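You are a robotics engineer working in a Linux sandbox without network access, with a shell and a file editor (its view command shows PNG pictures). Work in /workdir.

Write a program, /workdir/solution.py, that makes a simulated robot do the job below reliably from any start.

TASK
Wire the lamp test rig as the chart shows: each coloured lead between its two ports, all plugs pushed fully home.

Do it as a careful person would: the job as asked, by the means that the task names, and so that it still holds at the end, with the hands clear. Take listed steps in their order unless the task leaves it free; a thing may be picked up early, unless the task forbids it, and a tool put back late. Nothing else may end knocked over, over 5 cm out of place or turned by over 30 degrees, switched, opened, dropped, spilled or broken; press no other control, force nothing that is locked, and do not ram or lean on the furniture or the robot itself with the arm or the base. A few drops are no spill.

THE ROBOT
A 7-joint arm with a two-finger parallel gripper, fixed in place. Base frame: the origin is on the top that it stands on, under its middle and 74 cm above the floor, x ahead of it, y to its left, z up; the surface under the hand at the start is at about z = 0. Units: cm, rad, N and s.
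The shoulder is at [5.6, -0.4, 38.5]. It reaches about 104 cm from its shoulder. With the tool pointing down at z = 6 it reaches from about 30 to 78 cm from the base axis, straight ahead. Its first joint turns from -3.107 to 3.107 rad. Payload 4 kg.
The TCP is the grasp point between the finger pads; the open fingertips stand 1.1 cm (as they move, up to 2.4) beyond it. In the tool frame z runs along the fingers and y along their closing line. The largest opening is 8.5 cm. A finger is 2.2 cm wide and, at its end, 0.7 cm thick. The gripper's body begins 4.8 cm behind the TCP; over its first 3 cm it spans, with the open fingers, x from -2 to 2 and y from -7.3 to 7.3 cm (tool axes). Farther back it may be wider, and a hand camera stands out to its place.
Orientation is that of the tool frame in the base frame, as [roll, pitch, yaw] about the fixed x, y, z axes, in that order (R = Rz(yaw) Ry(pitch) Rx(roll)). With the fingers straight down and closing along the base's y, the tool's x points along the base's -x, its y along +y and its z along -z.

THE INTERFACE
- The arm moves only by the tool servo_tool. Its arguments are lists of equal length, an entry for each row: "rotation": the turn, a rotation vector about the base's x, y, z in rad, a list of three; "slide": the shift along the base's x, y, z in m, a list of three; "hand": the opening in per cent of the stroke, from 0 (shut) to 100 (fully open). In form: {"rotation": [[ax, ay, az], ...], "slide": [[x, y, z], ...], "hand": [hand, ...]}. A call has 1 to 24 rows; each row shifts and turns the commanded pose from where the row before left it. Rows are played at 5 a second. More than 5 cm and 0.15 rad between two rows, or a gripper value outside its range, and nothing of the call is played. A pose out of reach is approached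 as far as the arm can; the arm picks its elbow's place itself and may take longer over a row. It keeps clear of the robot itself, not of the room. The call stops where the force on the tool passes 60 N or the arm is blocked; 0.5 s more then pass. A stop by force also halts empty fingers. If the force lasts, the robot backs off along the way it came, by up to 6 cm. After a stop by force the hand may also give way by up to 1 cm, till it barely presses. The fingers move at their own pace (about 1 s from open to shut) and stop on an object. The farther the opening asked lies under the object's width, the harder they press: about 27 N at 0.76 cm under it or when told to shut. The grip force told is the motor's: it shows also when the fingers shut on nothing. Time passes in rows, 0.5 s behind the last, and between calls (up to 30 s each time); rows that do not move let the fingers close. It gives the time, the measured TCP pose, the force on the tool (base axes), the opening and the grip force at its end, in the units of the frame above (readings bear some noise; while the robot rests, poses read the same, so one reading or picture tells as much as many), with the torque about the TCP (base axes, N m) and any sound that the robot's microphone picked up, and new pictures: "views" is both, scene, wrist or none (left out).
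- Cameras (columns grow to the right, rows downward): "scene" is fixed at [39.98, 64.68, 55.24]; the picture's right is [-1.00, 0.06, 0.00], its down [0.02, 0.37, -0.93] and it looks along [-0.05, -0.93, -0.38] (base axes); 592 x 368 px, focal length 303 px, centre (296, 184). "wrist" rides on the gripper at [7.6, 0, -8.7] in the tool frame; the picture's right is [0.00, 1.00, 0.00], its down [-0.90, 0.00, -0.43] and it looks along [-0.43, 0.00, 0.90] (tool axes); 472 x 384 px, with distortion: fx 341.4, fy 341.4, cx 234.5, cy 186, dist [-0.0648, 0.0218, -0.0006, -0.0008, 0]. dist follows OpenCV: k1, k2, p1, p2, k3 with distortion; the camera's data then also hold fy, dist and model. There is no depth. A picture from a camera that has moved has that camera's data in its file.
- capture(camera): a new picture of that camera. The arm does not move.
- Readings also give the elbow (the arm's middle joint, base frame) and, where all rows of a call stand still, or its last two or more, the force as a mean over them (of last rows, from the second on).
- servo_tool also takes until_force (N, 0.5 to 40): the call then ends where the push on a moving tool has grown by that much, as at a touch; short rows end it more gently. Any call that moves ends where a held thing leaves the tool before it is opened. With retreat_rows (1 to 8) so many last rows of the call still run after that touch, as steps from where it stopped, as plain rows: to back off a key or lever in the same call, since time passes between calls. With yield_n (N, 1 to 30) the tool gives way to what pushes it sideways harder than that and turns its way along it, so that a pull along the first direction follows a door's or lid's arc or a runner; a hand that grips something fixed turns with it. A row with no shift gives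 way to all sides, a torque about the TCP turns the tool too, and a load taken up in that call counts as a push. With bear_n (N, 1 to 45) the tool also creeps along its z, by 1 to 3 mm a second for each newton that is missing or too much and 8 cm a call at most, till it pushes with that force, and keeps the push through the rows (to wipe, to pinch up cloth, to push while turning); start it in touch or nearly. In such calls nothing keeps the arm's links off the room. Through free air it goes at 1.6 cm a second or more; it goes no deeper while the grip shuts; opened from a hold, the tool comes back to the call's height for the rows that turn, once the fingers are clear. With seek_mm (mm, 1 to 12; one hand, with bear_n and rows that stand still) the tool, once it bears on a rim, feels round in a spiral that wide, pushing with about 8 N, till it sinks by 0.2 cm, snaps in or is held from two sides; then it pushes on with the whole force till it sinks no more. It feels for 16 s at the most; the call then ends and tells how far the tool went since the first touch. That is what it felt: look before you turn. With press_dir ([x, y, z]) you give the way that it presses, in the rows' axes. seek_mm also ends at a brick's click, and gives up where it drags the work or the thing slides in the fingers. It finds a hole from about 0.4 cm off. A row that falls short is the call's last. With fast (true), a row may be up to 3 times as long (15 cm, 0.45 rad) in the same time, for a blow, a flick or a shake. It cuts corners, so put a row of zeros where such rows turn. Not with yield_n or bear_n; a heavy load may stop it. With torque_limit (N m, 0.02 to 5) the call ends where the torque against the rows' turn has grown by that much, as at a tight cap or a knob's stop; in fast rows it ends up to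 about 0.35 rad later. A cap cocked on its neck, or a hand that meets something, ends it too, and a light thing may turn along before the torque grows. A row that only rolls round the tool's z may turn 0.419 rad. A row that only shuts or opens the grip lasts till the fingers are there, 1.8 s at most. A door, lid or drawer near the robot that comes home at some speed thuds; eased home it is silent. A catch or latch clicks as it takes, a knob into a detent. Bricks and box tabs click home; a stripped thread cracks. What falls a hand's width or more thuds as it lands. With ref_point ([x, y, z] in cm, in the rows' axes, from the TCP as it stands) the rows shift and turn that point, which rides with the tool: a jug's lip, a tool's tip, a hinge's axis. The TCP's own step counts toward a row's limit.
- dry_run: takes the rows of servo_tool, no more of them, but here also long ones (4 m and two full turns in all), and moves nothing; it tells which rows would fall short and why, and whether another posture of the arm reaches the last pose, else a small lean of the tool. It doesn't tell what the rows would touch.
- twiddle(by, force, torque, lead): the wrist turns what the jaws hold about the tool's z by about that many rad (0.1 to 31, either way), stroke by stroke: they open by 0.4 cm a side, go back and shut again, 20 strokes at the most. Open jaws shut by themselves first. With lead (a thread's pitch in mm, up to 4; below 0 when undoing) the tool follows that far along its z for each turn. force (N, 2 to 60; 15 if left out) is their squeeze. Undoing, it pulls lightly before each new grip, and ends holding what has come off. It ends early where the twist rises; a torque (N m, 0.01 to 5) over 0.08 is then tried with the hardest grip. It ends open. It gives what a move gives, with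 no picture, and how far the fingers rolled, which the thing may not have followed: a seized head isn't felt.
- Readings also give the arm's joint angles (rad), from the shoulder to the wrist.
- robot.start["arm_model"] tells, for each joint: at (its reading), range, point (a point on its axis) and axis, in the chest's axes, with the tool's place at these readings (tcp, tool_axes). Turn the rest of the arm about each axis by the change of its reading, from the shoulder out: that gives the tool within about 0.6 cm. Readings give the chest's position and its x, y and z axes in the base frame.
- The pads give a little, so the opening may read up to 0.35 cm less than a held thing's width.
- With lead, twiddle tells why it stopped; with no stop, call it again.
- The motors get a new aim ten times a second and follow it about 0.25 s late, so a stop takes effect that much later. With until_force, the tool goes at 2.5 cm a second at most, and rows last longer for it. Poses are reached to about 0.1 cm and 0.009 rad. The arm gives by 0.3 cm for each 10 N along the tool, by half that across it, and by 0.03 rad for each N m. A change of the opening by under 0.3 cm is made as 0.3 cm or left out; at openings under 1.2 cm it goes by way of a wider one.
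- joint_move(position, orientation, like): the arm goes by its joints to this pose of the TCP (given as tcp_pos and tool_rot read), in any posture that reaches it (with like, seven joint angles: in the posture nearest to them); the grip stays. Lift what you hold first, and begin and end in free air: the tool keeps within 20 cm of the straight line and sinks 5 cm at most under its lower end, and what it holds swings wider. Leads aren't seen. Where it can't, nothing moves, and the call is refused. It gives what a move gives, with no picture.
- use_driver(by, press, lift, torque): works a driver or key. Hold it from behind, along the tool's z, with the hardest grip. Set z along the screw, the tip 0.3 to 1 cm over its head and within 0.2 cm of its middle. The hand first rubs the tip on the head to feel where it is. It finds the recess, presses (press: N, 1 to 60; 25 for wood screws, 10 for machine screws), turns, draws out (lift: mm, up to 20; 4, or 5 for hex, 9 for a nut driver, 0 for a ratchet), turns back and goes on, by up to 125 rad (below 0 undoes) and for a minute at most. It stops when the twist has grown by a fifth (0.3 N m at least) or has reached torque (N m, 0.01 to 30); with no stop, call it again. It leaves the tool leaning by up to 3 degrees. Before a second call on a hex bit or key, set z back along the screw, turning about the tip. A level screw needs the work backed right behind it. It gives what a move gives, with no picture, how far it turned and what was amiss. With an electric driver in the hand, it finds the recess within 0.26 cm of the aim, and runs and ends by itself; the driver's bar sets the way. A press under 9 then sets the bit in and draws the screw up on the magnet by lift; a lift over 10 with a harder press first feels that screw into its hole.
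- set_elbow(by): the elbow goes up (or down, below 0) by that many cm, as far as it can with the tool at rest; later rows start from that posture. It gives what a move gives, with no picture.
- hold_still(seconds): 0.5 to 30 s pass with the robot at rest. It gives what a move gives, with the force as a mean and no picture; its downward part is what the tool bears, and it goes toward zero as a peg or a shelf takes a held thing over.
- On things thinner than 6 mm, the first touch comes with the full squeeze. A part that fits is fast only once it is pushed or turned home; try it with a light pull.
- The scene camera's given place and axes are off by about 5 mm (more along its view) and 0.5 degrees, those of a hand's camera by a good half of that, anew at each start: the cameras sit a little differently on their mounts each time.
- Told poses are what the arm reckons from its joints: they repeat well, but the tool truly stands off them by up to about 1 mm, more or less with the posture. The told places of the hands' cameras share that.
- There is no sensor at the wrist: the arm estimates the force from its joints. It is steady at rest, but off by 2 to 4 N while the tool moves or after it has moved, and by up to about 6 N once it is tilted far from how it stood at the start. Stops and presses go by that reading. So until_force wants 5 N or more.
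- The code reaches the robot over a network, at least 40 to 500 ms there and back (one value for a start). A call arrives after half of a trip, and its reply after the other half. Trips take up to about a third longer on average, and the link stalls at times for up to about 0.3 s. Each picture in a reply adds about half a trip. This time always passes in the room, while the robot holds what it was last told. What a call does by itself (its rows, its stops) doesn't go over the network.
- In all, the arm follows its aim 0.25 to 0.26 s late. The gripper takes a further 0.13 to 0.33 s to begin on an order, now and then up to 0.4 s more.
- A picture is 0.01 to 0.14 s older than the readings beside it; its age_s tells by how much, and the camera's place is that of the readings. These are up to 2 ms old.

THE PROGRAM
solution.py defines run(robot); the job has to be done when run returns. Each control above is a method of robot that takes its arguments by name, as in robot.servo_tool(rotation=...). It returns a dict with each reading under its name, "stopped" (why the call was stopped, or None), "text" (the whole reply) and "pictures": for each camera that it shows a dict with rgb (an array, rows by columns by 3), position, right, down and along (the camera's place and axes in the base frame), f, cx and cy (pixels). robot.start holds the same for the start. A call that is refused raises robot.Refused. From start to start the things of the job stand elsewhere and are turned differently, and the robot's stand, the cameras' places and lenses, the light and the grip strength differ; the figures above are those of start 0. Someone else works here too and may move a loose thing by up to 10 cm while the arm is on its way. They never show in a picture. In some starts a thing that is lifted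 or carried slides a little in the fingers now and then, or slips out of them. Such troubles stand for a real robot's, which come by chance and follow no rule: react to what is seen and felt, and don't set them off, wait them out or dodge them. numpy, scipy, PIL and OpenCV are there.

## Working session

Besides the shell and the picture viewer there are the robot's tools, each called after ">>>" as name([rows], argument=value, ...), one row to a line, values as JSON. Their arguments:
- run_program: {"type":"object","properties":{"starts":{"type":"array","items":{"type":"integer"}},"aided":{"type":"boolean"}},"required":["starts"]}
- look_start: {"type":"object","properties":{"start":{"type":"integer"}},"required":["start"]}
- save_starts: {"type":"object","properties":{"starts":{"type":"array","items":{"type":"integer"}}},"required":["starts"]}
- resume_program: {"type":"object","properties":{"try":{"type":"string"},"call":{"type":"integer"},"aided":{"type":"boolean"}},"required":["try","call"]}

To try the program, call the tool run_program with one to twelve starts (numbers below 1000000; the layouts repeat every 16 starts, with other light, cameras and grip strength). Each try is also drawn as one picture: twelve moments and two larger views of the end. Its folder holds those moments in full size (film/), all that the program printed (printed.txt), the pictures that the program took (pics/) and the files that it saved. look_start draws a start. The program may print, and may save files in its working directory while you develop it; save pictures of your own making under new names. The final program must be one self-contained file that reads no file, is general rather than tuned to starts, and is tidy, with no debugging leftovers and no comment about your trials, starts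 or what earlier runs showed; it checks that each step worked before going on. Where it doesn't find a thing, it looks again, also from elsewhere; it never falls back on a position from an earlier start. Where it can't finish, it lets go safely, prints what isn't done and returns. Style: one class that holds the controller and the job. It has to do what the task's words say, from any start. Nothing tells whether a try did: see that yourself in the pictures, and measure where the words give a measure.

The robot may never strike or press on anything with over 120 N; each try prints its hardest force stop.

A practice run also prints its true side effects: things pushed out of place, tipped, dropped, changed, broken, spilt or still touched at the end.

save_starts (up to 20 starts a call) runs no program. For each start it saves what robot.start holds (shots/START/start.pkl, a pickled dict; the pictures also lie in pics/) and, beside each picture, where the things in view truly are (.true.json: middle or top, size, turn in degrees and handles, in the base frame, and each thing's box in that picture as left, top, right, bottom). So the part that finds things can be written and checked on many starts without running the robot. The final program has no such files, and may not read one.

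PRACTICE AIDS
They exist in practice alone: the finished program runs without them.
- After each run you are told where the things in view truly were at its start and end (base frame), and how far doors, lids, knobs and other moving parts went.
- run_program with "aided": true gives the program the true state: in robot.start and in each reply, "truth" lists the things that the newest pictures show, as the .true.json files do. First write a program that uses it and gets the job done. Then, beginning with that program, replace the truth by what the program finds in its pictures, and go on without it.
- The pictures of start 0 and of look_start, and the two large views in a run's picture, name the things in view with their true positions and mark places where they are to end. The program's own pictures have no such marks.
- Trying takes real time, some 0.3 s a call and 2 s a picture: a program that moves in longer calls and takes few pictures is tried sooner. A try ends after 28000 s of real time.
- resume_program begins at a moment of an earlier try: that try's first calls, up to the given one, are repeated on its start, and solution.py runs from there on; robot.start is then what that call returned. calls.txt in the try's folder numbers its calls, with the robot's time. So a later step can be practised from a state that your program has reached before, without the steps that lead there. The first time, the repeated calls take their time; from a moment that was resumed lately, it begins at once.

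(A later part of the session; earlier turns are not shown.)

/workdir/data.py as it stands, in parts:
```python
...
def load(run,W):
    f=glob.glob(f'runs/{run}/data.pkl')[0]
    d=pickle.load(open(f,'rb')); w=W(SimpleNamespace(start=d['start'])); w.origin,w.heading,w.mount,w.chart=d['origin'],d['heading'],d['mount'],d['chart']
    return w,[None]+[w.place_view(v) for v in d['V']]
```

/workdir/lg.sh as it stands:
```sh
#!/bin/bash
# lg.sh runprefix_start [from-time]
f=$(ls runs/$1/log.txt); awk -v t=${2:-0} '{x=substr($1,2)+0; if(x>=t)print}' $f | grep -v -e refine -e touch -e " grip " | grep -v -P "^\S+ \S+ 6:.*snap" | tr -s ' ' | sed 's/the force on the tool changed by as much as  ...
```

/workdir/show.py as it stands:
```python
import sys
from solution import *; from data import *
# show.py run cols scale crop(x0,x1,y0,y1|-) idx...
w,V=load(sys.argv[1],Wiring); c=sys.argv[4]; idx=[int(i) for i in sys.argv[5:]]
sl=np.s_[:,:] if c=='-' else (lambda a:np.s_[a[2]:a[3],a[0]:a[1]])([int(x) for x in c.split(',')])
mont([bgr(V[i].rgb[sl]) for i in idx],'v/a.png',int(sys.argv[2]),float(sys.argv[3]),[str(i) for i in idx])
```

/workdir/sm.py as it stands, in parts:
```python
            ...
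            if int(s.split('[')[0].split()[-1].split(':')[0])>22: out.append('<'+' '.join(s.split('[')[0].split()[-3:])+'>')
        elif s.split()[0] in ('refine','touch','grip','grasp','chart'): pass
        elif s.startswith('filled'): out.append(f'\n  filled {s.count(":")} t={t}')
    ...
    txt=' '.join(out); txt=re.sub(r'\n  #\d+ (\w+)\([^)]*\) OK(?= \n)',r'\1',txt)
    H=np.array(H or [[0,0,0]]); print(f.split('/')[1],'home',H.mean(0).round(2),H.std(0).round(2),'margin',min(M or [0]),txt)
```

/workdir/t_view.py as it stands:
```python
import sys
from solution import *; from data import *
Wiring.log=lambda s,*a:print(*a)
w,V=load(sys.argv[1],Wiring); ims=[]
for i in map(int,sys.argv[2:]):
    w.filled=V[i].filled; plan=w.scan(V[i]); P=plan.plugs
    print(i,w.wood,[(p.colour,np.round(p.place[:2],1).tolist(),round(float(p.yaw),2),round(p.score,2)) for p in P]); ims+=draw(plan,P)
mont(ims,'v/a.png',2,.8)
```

>>> run_program(starts=[3,5,6,10,11,14], aided=true)

```text
start 3: the program ran to its end; ended at 1204 s after 453 calls; force stops 0; side effects: none; picture: runs/022_start3/film.png
truly, at the start (base frame, cm): red test lead middle [16.4, 60.0, 0.3]; red banana plug middle [29.2, 47.1, 0.7], turned 57.0 degrees; red banana plug middle [3.5, 72.8, 0.7], turned 51.0 degrees; yellow test lead middle [14.7, 52.6, 0.3]; yellow banana plug middle [27.4, 39.6, 0.7], turned -126.0 degrees; yellow banana plug middle [2.0, 65.6, 0.7], turned 11.0 degrees; green test lead middle [21.8, 65.9, 0.3]; green banana plug middle [34.5, 52.9, 0.7], turned 22.0 degrees; green banana plug middle [9.1, 78.9, 0.7], turned -8.0 degrees; blue test lead middle [16.9, 55.1, 0.3]; blue banana plug middle [29.7, 42.3, 0.7], turned -165.0 degrees; blue banana plug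 middle [4.0, 67.9, 0.7], turned -136.0 degrees; black test lead middle [22.8, 59.4, 0.3]; black banana plug middle [35.4, 46.4, 0.7], turned 21.0 degrees; black banana plug middle [10.2, 72.5, 0.7], turned -8.0 degrees; address label middle [30.4, 19.8, 7.5], turned 135.0 degrees
truly, at the end (base frame, cm): red test lead middle [28.5, 48.1, 2.5]; red banana plug middle [24.9, 38.1, 4.2], turned -132.0 degrees; red banana plug middle [18.6, 44.4, 4.2], turned -43.0 degrees; yellow test lead middle [16.6, 51.9, 4.3]; yellow banana plug middle [15.7, 47.3, 4.2], turned -47.0 degrees; yellow banana plug middle [6.4, 56.7, 4.2], turned -59.0 degrees; green test lead middle [8.9, 68.1, 2.3]; green banana plug middle [3.7, 60.1, 4.2], turned 146.0 degrees; green banana plug middle [0.0, 63.0, 4.2], turned -40.0 degrees; blue test lead middle [10.7, 60.5, 3.2]; blue banana plug middle [12.5, 50.5, 4.2], turned 14.0 degrees; blue banana plug middle [-2.9, 65.9, 4.2], turned 134.0 degrees; black test lead middle [22.7, 50.9, 3.0]; black banana plug middle [22.4, 41.4, 4.2], turned -73.0 degrees; black banana plug middle [9.5, 53.5, 4.2], turned 111.0 degrees; wiring chart middle [-9.8, 35.5, 15.4], turned 140.0 degrees
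filled {3: 'yellow', 6: 'yellow', 4: 'blue', 9: 'blue', 5: 'black', 1: 'black', 0: 'red', 2: 'red', 8: 'green', 7: 'green'}

start 5: the program ran to its end; ended at 2249 s after 1038 calls; force stops 0; side effects: none; picture: runs/022_start5/film.png
truly, at the start (base frame, cm): red test lead middle [59.0, -14.2, 0.3]; red banana plug middle [59.0, 3.9, 0.7], turned 6.0 degrees; yellow test lead middle [52.6, -13.7, 0.3]; yellow banana plug middle [52.2, 4.5, 0.7], turned -32.0 degrees; green test lead middle [66.9, -12.9, 0.3]; green banana plug middle [67.1, 5.3, 0.7], turned -53.0 degrees; blue test lead middle [55.9, -18.0, 0.3]; blue banana plug middle [55.9, 0.2, 0.7], turned 179.0 degrees; black test lead middle [63.1, -17.2, 0.3]; black banana plug middle [63.2, 1.0, 0.7], turned -52.0 degrees
truly, at the end (base frame, cm): red test lead middle [59.3, -24.1, 1.3]; red banana plug middle [49.5, -35.7, 4.2], turned -141.0 degrees; yellow test lead middle [57.9, -13.1, 2.9]; yellow banana plug middle [49.5, -22.7, 4.2], turned -93.0 degrees; green test lead middle [59.5, -3.2, 2.6]; green banana plug middle [50.0, -0.5, 4.2], turned 57.0 degrees; blue test lead middle [57.9, -7.4, 2.8]; blue banana plug middle [50.2, -18.0, 4.2], turned 168.0 degrees; blue banana plug middle [49.5, 3.7, 4.2], turned 76.0 degrees; black test lead middle [53.9, -26.3, 6.9]; black banana plug middle [49.6, -31.5, 4.2], turned -72.0 degrees; black banana plug middle [50.2, -14.0, 4.2], turned -51.0 degrees; flux tin middle [54.4, -47.0, 1.3], turned 90.0 degrees; copper wire reel middle [63.0, -45.4, 1.6], turned 90.0 degrees; address label middle [40.5, -52.5, 7.5], turned 90.0 degrees; diode box middle [54.0, -56.2, 1.4], turned 86.0 degrees
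filled {6: 'yellow', 3: 'yellow', 9: 'blue', 4: 'blue', 5: 'black', 1: 'black', 0: 'red', 8: 'green', 7: 'green'}

start 6: the program crashed; ended at 2 s after 2 calls; force stops 0; side effects: none; picture: runs/022_start6/film.png
truly, at the start (base frame, cm): red test lead middle [16.4, 60.0, 0.3]; red banana plug middle [29.2, 47.1, 0.7], turned 57.0 degrees; red banana plug middle [3.5, 72.8, 0.7], turned 51.0 degrees; yellow test lead middle [13.3, 52.9, 0.3]; yellow banana plug middle [25.7, 39.7, 0.7], turned -127.0 degrees; yellow banana plug middle [0.8, 66.1, 0.7], turned 10.0 degrees; green test lead middle [24.2, 63.9, 0.3]; green banana plug middle [37.0, 51.0, 0.7], turned 22.0 degrees; green banana plug middle [11.4, 76.8, 0.7], turned -7.0 degrees; blue test lead middle [15.2, 55.7, 0.3]; blue banana plug middle [27.6, 42.5, 0.7], turned -126.0 degrees; blue banana plug middle [2.8, 69.0, 0.7], turned -127.0 degrees; black test lead middle [23.3, 59.3, 0.3]; black banana plug middle [36.1, 46.4, 0.7], turned 22.0 degrees; black banana plug middle [10.5, 72.2, 0.7], turned -7.0 degrees; wiring chart middle [-5.9, 37.9, 15.4], turned 135.0 degrees
truly, at the end (base frame, cm): red test lead middle [16.4, 60.0, 0.3]; red banana plug middle [29.2, 47.1, 0.7], turned 57.0 degrees; red banana plug middle [3.5, 72.8, 0.7], turned 51.0 degrees; yellow test lead middle [13.3, 52.9, 0.3]; yellow banana plug middle [25.7, 39.7, 0.7], turned -127.0 degrees; yellow banana plug middle [0.8, 66.1, 0.7], turned 10.0 degrees; green test lead middle [24.2, 63.9, 0.3]; green banana plug middle [37.0, 51.0, 0.7], turned 22.0 degrees; green banana plug middle [11.4, 76.8, 0.7], turned -7.0 degrees; blue test lead middle [15.2, 55.7, 0.3]; blue banana plug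 middle [27.6, 42.5, 0.7], turned -126.0 degrees; blue banana plug middle [2.8, 69.0, 0.7], turned -127.0 degrees; black test lead middle [23.3, 59.3, 0.3]; black banana plug middle [36.1, 46.4, 0.7], turned 22.0 degrees; black banana plug middle [10.5, 72.2, 0.7], turned -7.0 degrees; wiring chart middle [-5.9, 37.9, 15.4], turned 135.0 degrees
Traceback (most recent call last):
  File "solution.py", line 1083, in run
    w.run()
    ~~~~~^^
  File "solution.py", line 1037, in run
    self.swing(overview)
    ~~~~~~~~~~^^^^^^^^^^
  File "solution.py", line 264, in swing
    self.reading = self.robot.joint_move(
                   ~~~~~~~~~~~~~~~~~~~~~^
Refused: it found no way there; nothing moved

start 10: the program ran to its end; ended at 1386 s after 576 calls; force stops 0; side effects: none; picture: runs/022_start10/film.png
truly, at the start (base frame, cm): red test lead middle [14.2, 59.0, 0.3]; red banana plug middle [32.3, 59.0, 0.7], turned 102.0 degrees; red banana plug middle [-3.9, 59.0, 0.7], turned 96.0 degrees; yellow test lead middle [14.6, 51.9, 0.3]; yellow banana plug middle [32.7, 52.9, 0.7], turned -77.0 degrees; yellow banana plug middle [-3.6, 50.9, 0.7], turned 60.0 degrees; green test lead middle [11.7, 66.2, 0.3]; green banana plug middle [29.8, 66.2, 0.7], turned 67.0 degrees; green banana plug middle [-6.5, 66.2, 0.7], turned 38.0 degrees; blue test lead middle [16.1, 55.8, 0.3]; blue banana plug middle [34.3, 56.0, 0.7], turned -78.0 degrees; blue banana plug middle [-2.0, 55.6, 0.7], turned -79.0 degrees; black test lead middle [19.3, 63.6, 0.3]; black banana plug middle [37.4, 63.8, 0.7], turned 68.0 degrees; black banana plug middle [1.1, 63.3, 0.7], turned 39.0 degrees; wiring chart middle [23.3, 25.1, 15.4], turned -176.0 degrees
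truly, at the end (base frame, cm): red test lead middle [32.1, 58.7, 2.2]; red banana plug middle [35.7, 49.6, 4.2], turned -19.0 degrees; red banana plug middle [26.9, 50.1, 4.2], turned -179.0 degrees; yellow test lead middle [18.8, 57.5, 3.0]; yellow banana plug middle [22.7, 49.6, 4.2], turned -3.0 degrees; yellow banana plug middle [9.3, 49.6, 4.2], turned 87.0 degrees; green test lead middle [3.3, 59.2, 2.4]; green banana plug middle [5.1, 49.6, 4.2], turned 151.0 degrees; green banana plug middle [0.5, 49.6, 4.2], turned 176.0 degrees; blue test lead middle [8.3, 57.6, 3.1]; blue banana plug middle [18.1, 49.6, 4.2], turned -173.0 degrees; blue banana plug middle [-3.7, 49.8, 4.2], turned 179.0 degrees; black test lead middle [25.1, 56.3, 3.4]; black banana plug middle [31.5, 49.6, 4.2], turned -11.0 degrees; black banana plug middle [13.9, 49.6, 4.2], turned -1.0 degrees; wiring chart middle [23.3, 25.1, 15.4], turned -176.0 degrees
filled {3: 'yellow', 4: 'blue', 9: 'blue', 6: 'yellow', 5: 'black', 1: 'black', 0: 'red', 2: 'red', 8: 'green', 7: 'green'}

start 11: the program ran to its end; ended at 734 s after 349 calls; force stops 0; side effects: none; picture: runs/022_start11/film.png
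truly, at the start (base frame, cm): red test lead middle [14.2, 59.0, 0.3]; red banana plug middle [32.3, 59.0, 0.7], turned 102.0 degrees; red banana plug middle [-3.9, 59.0, 0.7], turned 96.0 degrees; yellow test lead middle [14.0, 51.6, 0.3]; yellow banana plug middle [32.1, 50.5, 0.7], turned -84.0 degrees; yellow banana plug middle [-4.1, 52.6, 0.7], turned 53.0 degrees; green test lead middle [19.0, 66.6, 0.3]; green banana plug middle [37.1, 67.1, 0.7], turned 69.0 degrees; green banana plug middle [0.8, 66.2, 0.7], turned 40.0 degrees; blue test lead middle [21.5, 54.7, 0.3]; blue banana plug middle [39.7, 54.7, 0.7], turned -79.0 degrees; blue banana plug middle [3.4, 54.7, 0.7], turned -80.0 degrees; black test lead middle [15.6, 62.6, 0.3]; black banana plug middle [33.8, 62.1, 0.7], turned 66.0 degrees; black banana plug middle [-2.5, 63.1, 0.7], turned 37.0 degrees; wiring chart middle [19.6, 22.8, 15.4], turned 177.0 degrees
truly, at the end (base frame, cm): red test lead middle [31.7, 59.2, 2.3]; red banana plug middle [35.7, 49.6, 4.2], turned -112.0 degrees; red banana plug middle [26.9, 49.6, 4.2], turned 177.0 degrees; yellow test lead middle [16.8, 58.9, 2.1]; yellow banana plug middle [22.7, 50.1, 4.2], turned -178.0 degrees; yellow banana plug middle [9.3, 49.6, 4.2], turned 3.0 degrees; green test lead middle [3.2, 59.2, 2.4]; green banana plug middle [5.1, 49.6, 4.2], turned -74.0 degrees; green banana plug middle [0.5, 49.6, 4.2], turned 60.0 degrees; blue test lead middle [7.5, 57.9, 2.6]; blue banana plug middle [18.1, 49.6, 4.2], turned -15.0 degrees; blue banana plug middle [-3.6, 50.2, 4.1], turned 177.0 degrees; black test lead middle [22.9, 58.4, 2.6]; black banana plug middle [31.5, 49.6, 4.2], turned -105.0 degrees; black banana plug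 middle [13.9, 49.6, 4.2], turned 162.0 degrees; wiring chart middle [19.6, 22.8, 15.4], turned 177.0 degrees
filled {6: 'yellow', 3: 'yellow', 4: 'blue', 9: 'blue', 5: 'black', 1: 'black', 0: 'red', 2: 'red', 8: 'green', 7: 'green'}

start 14: the program ran to its end; ended at 2432 s after 984 calls; force stops 0; side effects: none; picture: runs/022_start14/film.png
truly, at the start (base frame, cm): red test lead middle [16.4, 60.0, 0.3]; red banana plug middle [29.2, 47.1, 0.7], turned 57.0 degrees; red banana plug middle [3.5, 72.8, 0.7], turned 51.0 degrees; yellow test lead middle [10.2, 54.6, 0.3]; yellow banana plug middle [23.0, 41.7, 0.7], turned -126.0 degrees; yellow banana plug middle [-2.6, 67.5, 0.7], turned 11.0 degrees; green test lead middle [21.2, 65.3, 0.3]; green banana plug middle [33.9, 52.3, 0.7], turned 22.0 degrees; green banana plug middle [8.6, 78.3, 0.7], turned -8.0 degrees; blue test lead middle [15.8, 55.6, 0.3]; blue banana plug middle [28.4, 42.5, 0.7], turned -125.0 degrees; blue banana plug middle [3.2, 68.7, 0.7], turned -126.0 degrees; black test lead middle [20.3, 61.9, 0.3]; black banana plug middle [32.8, 48.8, 0.7], turned 21.0 degrees; black banana plug middle [7.7, 75.0, 0.7], turned -8.0 degrees; address label middle [30.4, 19.8, 7.5], turned 135.0 degrees
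truly, at the end (base frame, cm): red test lead middle [24.1, 53.0, 1.3]; red banana plug middle [24.9, 38.1, 4.2], turned 121.0 degrees; red banana plug middle [12.6, 66.2, 0.7], turned 54.0 degrees; yellow test lead middle [10.2, 54.6, 0.3]; yellow banana plug middle [23.0, 41.7, 0.7], turned -126.0 degrees; yellow banana plug middle [-2.6, 67.5, 0.7], turned 11.0 degrees; green test lead middle [8.7, 68.0, 2.5]; green banana plug middle [3.3, 59.7, 4.2], turned 171.0 degrees; green banana plug middle [0.0, 63.0, 4.2], turned 113.0 degrees; blue test lead middle [10.8, 64.0, 2.7]; blue banana plug middle [12.5, 50.5, 4.2], turned -56.0 degrees; blue banana plug middle [-2.6, 66.3, 4.2], turned 134.0 degrees; black test lead middle [22.1, 53.5, 2.9]; black banana plug middle [21.9, 41.1, 4.2], turned -61.0 degrees; black banana plug middle [9.5, 53.5, 4.2], turned -34.0 degrees; wiring chart middle [-4.7, 34.3, 15.4], turned 138.0 degrees
filled {4: 'blue', 9: 'blue', 5: 'black', 1: 'black', 0: 'red', 8: 'green', 7: 'green'}
```

```bash
cd /workdir && python - <<'E'
s=open('sm.py').read()
s=s.replace("('refine','touch','grip','grasp','chart')","('refine','touch','grip','grasp','chart','there','short','inspect','no')")
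s=s.replace("    H=np.array","    txt=re.sub(r'(\\n  #\\d+ [^\\n]*stuck )(\\n  #\\d+ [^\\n]*stuck )+',r'\\1(more stuck)',txt)\n    H=np.array")
open('sm.py','w').write(s)
E
python sm.py '022_*' | cut -c1-220 | head -120
```

```text
022_start10 home [-1.47  0.    0.  ] [0.03 0.01 0.03] margin 0.8 yel3 
  #16 yel6(2,19,-1.1;0.87) park stop( the held thing left th 4,18,1.9) stop(F 8,18,1.3) 
  #19 yel6(2,19,-1.0;0.87) park stop(F 3,18,1.2) stop(F 8,18,1.3) 
  #22 yel6(2,19,-1.0;0.87) park stop( the held thing left th 4,19,1.9) stop(F 8,18,1.3) 
  #25 yel6(3,19,-1.0;0.88) park stop( the held thing left th 3,19,1.5) stop(F 8,18,1.3) 
  #28 yel6(3,20,-1.0;0.88) park stop( the held thing left th 4,19,2.0) stop(F 8,18,1.3) 
  #31 yel6(3,20,-1.0;0.86) park stop( the held thing left th 4,19,1.9) stop(F 8,18,1.2) 
  #34 yel6(3,20,-1.0;0.87) park stop( the held thing left th 4,19,1.9) stop(F 8,18,1.2) blu4 
  #42 yel6(3,20,-1.0;0.87) park stop( the held thing left th 4,19,1.9) blu9 
  #53 yel6(2,19,-0.9;0.64) pull stop(F 13,11,1.0) stop(F 13,11,5.3) stop(F 12,11,8.6) stop(F 11,11,10.3) snagged yel6 bla5 bla1 red0 
  #75 red2(11,9,-1.4;0.82) stop(F 10,4,7.0) stop(F 9,3,6.8) park 
  #79 red2(11,7,-1.2;0.72) park stop(F 12,6,6.9) 
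  #84 red2(13,5,-1.2;0.65) pull 
  #86 red2(13,-0,-1.4;0.86) PROUD 2 0.92 gre8 gre7 
  filled 10 t=1386
022_start11 home [-1.41 -0.02  0.01] [0.02 0.03 0.02] margin 0.92 yel6 
  #16 yel3(2,-18,1.0;0.78) pull 
  #18 yel3(9,-13,1.0;0.86) PROUD 3 0.95 blu4 
  #28 blu9(5,17,-0.7;0.89) PROUD 9 0.81 bla5 bla1 red0 red2 gre8 gre7 
  filled 10 t=734
022_start14 home [-1.37 -0.02  0.  ] [0.03 0.04 0.02] margin 0.75 
  #11 yel3(2,-15,1.6;0.83) stuck blu4 
  #18 blu9(6,20,-1.1;0.89) PROUD 9 0.85 
  #26 yel3(2,-15,1.6;0.84) stuck bla5 bla1 
  #45 yel3(2,-15,1.6;0.73) stuck red0 
  #59 red2(7,-38,-3.1;0.75) stuck (more stuck)
  #69 gre8(18,20,-1.6;0.87) park gre8 
  #85 red2(7,-38,-3.1;0.76) stuck gre7 
  #99 red2(7,-38,-3.1;0.75) stuck (more stuck)
  filled 7 t=2431
022_start3 home [-1.43 -0.01 -0.02] [0.06 0.05 0.03] margin 0.45 yel3 
  #16 yel6(3,17,-1.1;0.88) park stop(F 7,17,2.0) 
  #20 yel6(7,17,-0.9;0.84) WEAK#22 park stop(F 8,16,1.3) 
  #24 yel6(10,16,-1.0;0.82) 
  #27 yel6(10,16,-1.0;0.82) pull stop(F 19,7,0.4) yel6 blu4 blu9 bla5 
  #49 bla1(14,-22,1.3;0.87) PROUD 1 0.88 
  #54 red0(10,-16,1.6;0.85) park red0 
  #63 red2(12,9,-1.4;0.76) stop(F 12,7,0.5) park red2 
  #71 gre8(19,20,-1.6;0.88) park gre8 
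  #80 gre7(18,-12,1.8;0.87) PROUD 7 0.88 
  filled 10 t=1204
022_start5 home [-1.38 -0.02  0.  ] [0.02 0.01 0.02] margin 0.74 yel6 
  #16 yel3(3,-18,1.1;0.85) park stop( the held thing left th 4,-18,1.5) stop(F 7,-19,1.3) 
  #20 yel3(3,-18,1.0;0.85) park stop( the held thing left th 4,-19,1.9) stop(F 7,-19,1.3) 
  #24 yel3(3,-18,1.0;0.85) park stop( the held thing left th 4,-19,1.6) stop(F 7,-19,1.3) 
  #28 yel3(3,-18,1.0;0.86) park stop( the held thing left th 4,-19,1.9) stop(F 7,-19,1.2) 
  #32 yel3(3,-18,1.0;0.85) park stop( the held thing left th 4,-19,1.8) stop(F 7,-19,1.1) 
  #36 yel3(3,-19,0.9;0.85) park stop( the held thing left th 4,-19,1.6) yel3 blu9 
  #50 blu4(10,-8,1.3;0.86) PROUD 4 0.73 
  #55 bla5(15,17,-1.5;0.87) PROUD 5 0.88 bla1 
  #65 red0(11,-14,1.2;0.82) MISS stop( it sank and bears agai 2,-20,3.8) seek OK stop(F 3,-19,8.9) stop(F 3,-19,9.2) snagged stop(F 3,-19,9.1) stop(F 4,-19,9.3) snagged stop(F 3,-18,9.8) stop(F 3,-18,10.0) snagged stop(F
  #74 red2(7,-38,-3.1;0.75) 
  #80 red2(7,-38,-3.1;0.75) stuck 
  #85 gre8(19,21,-1.6;0.87) stop(F 3,15,3.8) PROUD 8 0.98 
  #93 red2(7,-38,-3.1;0.75) 
  #99 red2(7,-38,-3.1;0.75) stuck 
  #104 gre7(18,-12,1.7;0.87) OK lost lost lost 
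  #127 red2(7,-38,-3.1;0.75) lost lost lost 
  #148 red2(7,-38,-3.1;0.74) stuck lost lost 
  #163 red2(7,-38,-3.1;0.75) stuck lost 
  #173 red2(7,-38,-3.1;0.75) stuck (more stuck)lost lost 
  #193 red2(7,-38,-3.1;0.74) stuck lost 
  #203 red2(7,-38,-3.1;0.75) stuck lost 
  #213 red2(7,-38,-3.1;0.75) stuck (more stuck)lost 
  #238 red2(7,-38,-3.1;0.74) stuck (more stuck)lost 
  #253 red2(7,-38,-3.1;0.75) stuck lost lost 
  filled 9 t=2248
```

```bash
cd /workdir && ./lg.sh 022_start10 | sed -n 9,22p; ./lg.sh 022_start5 | grep -A24 "== red 0"; python t_view.py 022_start10 15 >/dev/null; cp v/a.png v/b.png; python show.py 022_start5 3 1.1 - 64 66 68 69 70 71
```

```text
[98 #14] HOME [-1.44 -0. 0.05 -0. 0. 0.] [0.8, 0.6, 2.1]
[123 #16] == yellow 6 [2.41 19.28 0.65] -1.10 0.87
[123 #16] grasp [1.7 0. 0. -0.35 2.3 0.08] -0.08
[130 #17] there 1.00 518
[136 #17] short 0.00
[137 #17] park [7. 19.25 0. -1.1 0. 0.]
[139 #17] STOP stopped in row 2: the held thing left the tool; the commanded pose is now the measured one [3.57 17.94 1.94 -1.1 -0
[145 #17] STOP stopped in row 5: force [7.85 17.7 1.27 -1.1 0.01 0.] [0.5, -0.5, 0.8]
[170 #19] == yellow 6 [2.44 19.38 0.65] -1.04 0.87
[170 #19] grasp [1.2 0. 0. -0.35 1.8 0.08] 0.02
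[177 #20] there 1.00 547
[183 #20] short -0.01
[185 #20] park [7. 19.25 0. -1.04 0. 0.]
[186 #20] STOP stopped in row 2: force [3.21 18.4 1.24 -1.04 -0. -0.35] [-0.6, 0.9, 2.6]
[712 #65] == red 0 [10.86 -14.18 0.65] 1.24 0.82
[712 #65] grasp [0.45 0. 0.04 0. 2.3 0.1] 0.51
[718 #66] there 0.88 550
[724 #66] short 0.08
[726 #67] held [-0.19 0.03 0.42 0.01 -0.03 0.07] margin 0.87 err [0.21 0.06 -0.03] tilt -0.1 vs 0
[737 #68] held [-0.19 0.09 0.87 0.02 0.06 0.01] margin 0.80 err [0.26 0.09 0.49] tilt -5.5 vs 0
[746 #68] 6:4/-0.14 8:5/-0.13 11:8/-0.13 [0.13 0.02 0.03 -0. -0.01 -0.01] [8.1, 0.6, -0.1]
[747 #68] MISS [0.17 0.02 0. -0. -0.01 -0.01] [-0.4, 1.1, -0.5]
[750 #69] held [-0.24 0.07 0.46 0. -0.05 -0.01] margin 0.92 err [0.16 0.02 0.04] tilt 6.2 vs 5
[758 #69] STOP stopped in row 3: it sank and bears again, or is held from two sides; the commanded pose i [2.29 -19.76 3.76 0.01 0
[758 #69] seek [-0.39 -0.01 -0.01] stopped in row 3: it sank and bears again, or is held from two sides; the commanded pose is now
[767 #69] 6:6/0.79 8:7/0.79 11:9/0.80 14:10/0.86 17:13/0.90 20:11/1.38 [-1.38 -0.01 -0.03 0. 0. 0.] [15.4, -0.2, -4.0]
[768 #69] HOME [-1.38 -0.03 -0.02 -0. 0. -0.] [-0.4, 2.0, -0.7]
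[776 #69] STOP stopped in row 2: force [2.98 -19.27 8.87 -0. 0.04 0.] [2.6, 1.6, -6.5]
[777 #69] STOP stopped in row 2: force [3.12 -18.98 9.19 -0.01 0.04 0.] [0.7, 1.1, -6.2]
[777 #69] snagged
[783 #69] STOP stopped in row 1: force [3.47 -18.73 9.1 0.39 0.03 -0.01] [1.4, 1.9, -6.0]
[784 #69] STOP stopped in row 1: force [3.53 -18.79 9.33 0.39 0.04 -0.01] [3.5, 1.8, -8.4]
[784 #69] snagged
[789 #69] STOP stopped in row 2: force [3.19 -18.18 9.85 -0.4 0.05 0.01] [0.7, 2.8, -6.1]
[791 #69] STOP stopped in row 2: force [3.22 -17.87 9.99 -0.4 0.04 0.01] [1.0, 1.6, -7.3]
[791 #69] snagged
[797 #69] STOP stopped in row 2: force [3.41 -17.96 10.69 0.4 0.04 -0.] [-1.1, 1.3, 1.1]
[830 #74] there 0.45 561
[830 #74] == red 2 [6.72 -37.6 0.65] -3.14 0.75
```

View /workdir/v/b.png

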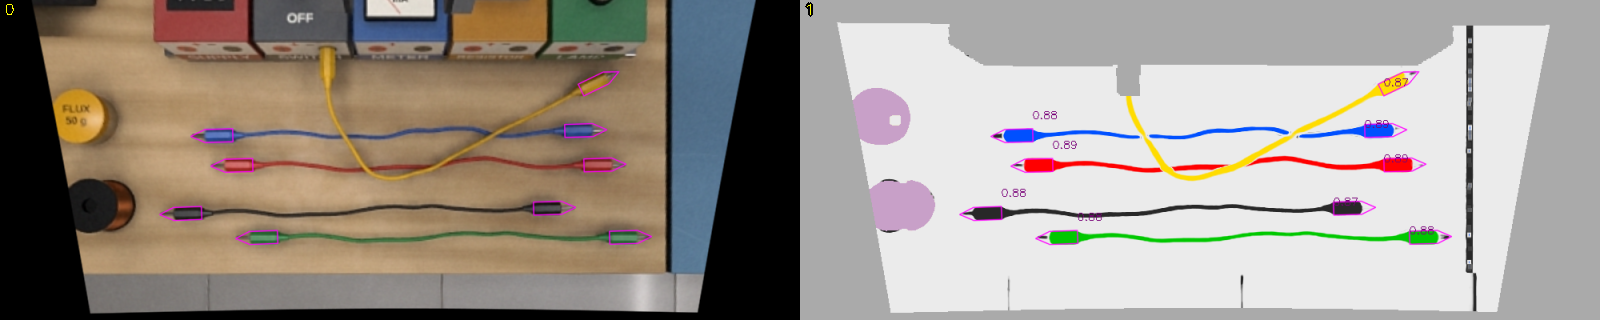

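View /workdir/v/a.png

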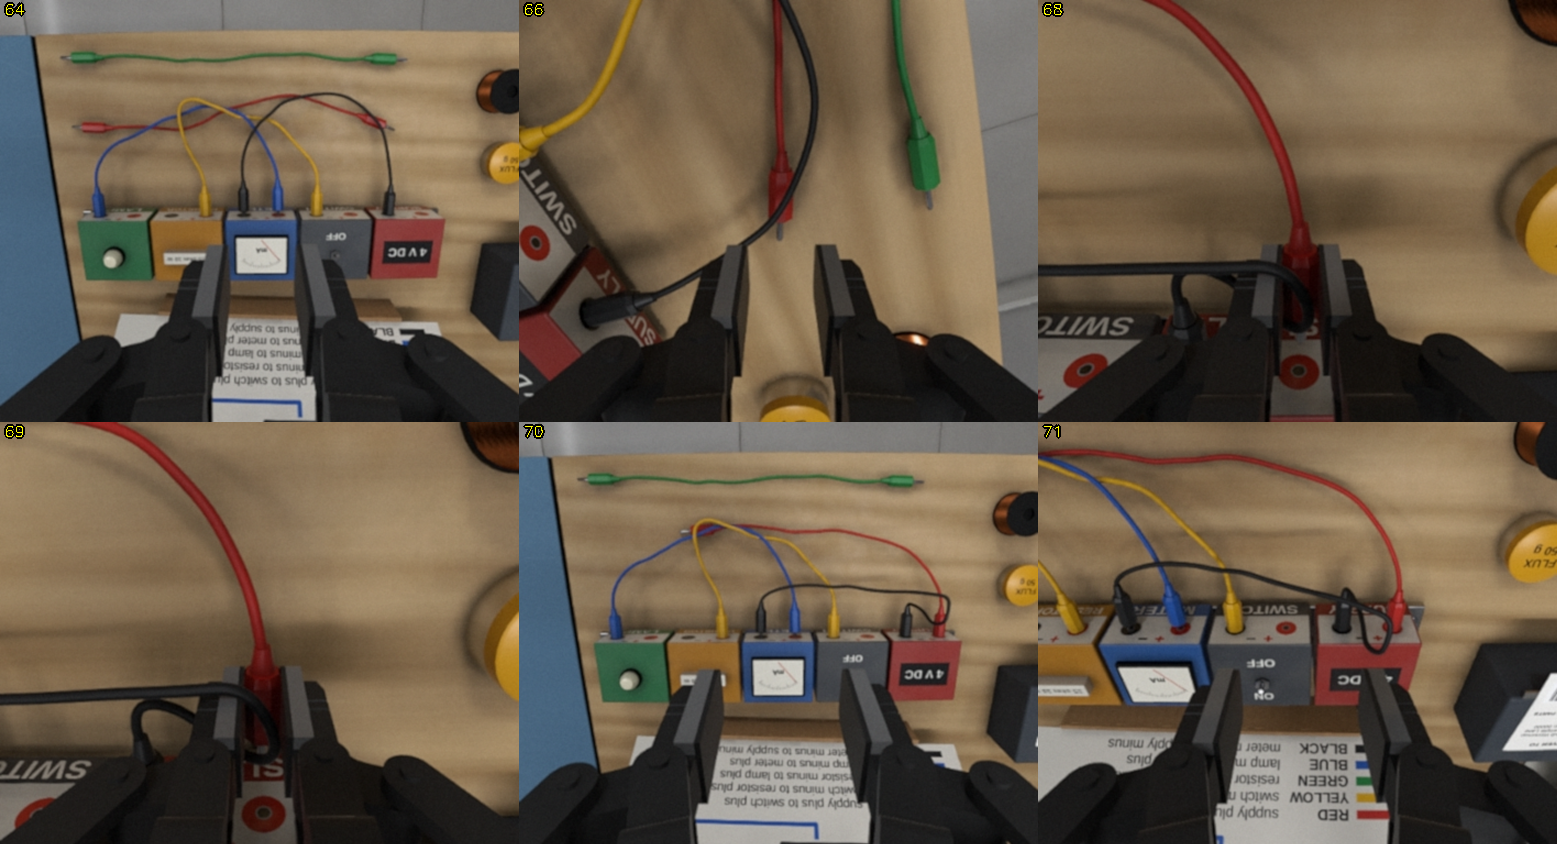

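```bash
cd /workdir && cat runs/022_start6/calls.txt | cut -c1-300; python - <<'E'
import pickle,numpy as np
np.set_printoptions(precision=2,suppress=True,linewidth=180)
for k in range(16):
    s=pickle.load(open(f'shots/{k}/start.pkl','rb')); print(k,s['tcp_pos'],np.array(s['tool_rot']),np.array(s['joint angles']))
print(s['arm_model']['range'])
d=pickle.load(open('runs/022_start6/data.pkl','rb')); print(d['origin'],d['heading'])
E
grep -rl "bear_n" old runs/*/solution.py 2>/dev/null | head
```

```text
1 2.3 s servo_tool
0 [31.39, -29.03, 29.22] [-3.14  0.    3.14] [-0.81  0.31  0.06  1.88 -0.02  0.95 -2.26]
1 [37.71, 39.2, 29.28] [ 3.14  0.   -3.14] [ 0.79  0.56 -0.15  1.47  0.09  1.11  2.18]
2 [36.94, -31.69, 33.77] [-3.14  0.    3.14] [-0.75  0.38  0.07  1.61 -0.03  1.15 -2.31]
3 [46.0, 29.91, 32.82] [-3.14  0.    3.14] [ 0.47  0.53 -0.27  1.42  0.15  1.21  2.38]
4 [44.3, 25.0, 38.13] [3.14 0.   3.14] [ 0.28  0.41 -0.45  1.46  0.18  1.31  2.4 ]
5 [54.36, 13.24, 33.64] [-3.14  0.   -3.14] [-0.21  0.66 -0.85  1.38  0.49  1.32  2.48]
6 [-18.78, 32.67, 27.83] [ 3.14  0.   -3.14] [ 2.57  0.4   0.48  1.84 -0.22  0.95  1.15]
7 [17.01, 42.69, 34.62] [-3.14  0.   -3.14] [ 1.25  0.37 -0.09  1.6   0.04  1.18  1.79]
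8 [31.33, 33.61, 36.17] [-3.14  0.   -3.14] [ 0.84  0.31 -0.12  1.63  0.04  1.2   2.18]
9 [-8.92, 48.36, 29.03] [-3.14  0.   -3.14] [ 1.74  0.58 -0.22  1.46  0.13  1.11  1.17]
10 [16.2, 41.07, 31.75] [3.14 0.   3.14] [ 1.22  0.36 -0.14  1.71  0.06  1.07  1.76]
11 [4.29, 47.74, 31.08] [ 3.14  0.   -3.14] [ 1.5   0.49 -0.16  1.54  0.09  1.12  1.46]
12 [9.03, 45.08, 27.42] [-3.14  0.   -3.14] [ 1.38  0.48 -0.17  1.69  0.09  0.98  1.55]
13 [35.17, 24.44, 34.44] [3.14 0.   3.14] [ 0.46  0.26 -0.29  1.79  0.08  1.11  2.36]
14 [31.95, 32.06, 32.61] [-3.14  0.    3.14] [ 0.8   0.33 -0.12  1.73  0.04  1.08  2.21]
15 [47.31, 26.8, 32.9] [ 3.14  0.   -3.14] [ 0.31  0.54 -0.43  1.44  0.23  1.21  2.38]
[[-3.05433, 3.05433], [-2.19911, 2.19911], [-3.05433, 3.05433], [0.03491, 2.53073], [-3.05433, 3.05433], [-2.04204, 2.04204], [-3.05433, 3.05433]]
[10.89 51.17  0.  ] 0.7784073464102006
old/src_v2/dev_seek.py
old/src_v2/70_insert.py
runs/006_start0/solution.py
runs/019_start0/solution.py
runs/020_start0/solution.py
runs/021_start12/solution.py
runs/021_start13/solution.py
runs/021_start15/solution.py
runs/021_start2/solution.py
runs/021_start3/solution.py
```

```bash
cd /workdir && grep -n -B8 -A6 "bear_n" runs/006_start0/solution.py | cut -c1-170 | head -50; grep -n -i "drag\|roll" runs/006_start0/printed.txt | head -5
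```

```text
26-    def rel(s,d,rv=(0,0,0),n=1,still=0,views='none',tag='',**k):
27-        d=np.array(d,float); rv=np.array(rv,float)
28-        s.last=s.r.servo_tool(rotation=[list(rv/n)]*n+[[0,0,0]]*still,slide=[list(d/n/100)]*n+[[0,0,0]]*still,hand=[s.hand]*(n+still),views=views,**k)
29-        s.show(tag or str(d))
30-def run(robot):
31-    c=C(robot); c.hand=0
32-    c.show()
33-    c.rel([-0.7,0,0],n=2,views='wrist')
34:    c.rel([0,0,0],n=10,views='wrist',bear_n=20,press_dir=[-1,0,0])
35-    c.rel([0,0,0],n=3)
36:    c.rel([0,0,0],n=10,views='wrist',bear_n=30,press_dir=[-1,0,0])
37:    c.rel([0,0,0],n=10,views='wrist',bear_n=40,press_dir=[-1,0,0])
38:    c.rel([0,0,0],n=10,views='wrist',bear_n=2,press_dir=[-1,0,0])
39-    c.grip(30,views='wrist')
40-    c.rel([0,0,5],n=3,views='both')
```

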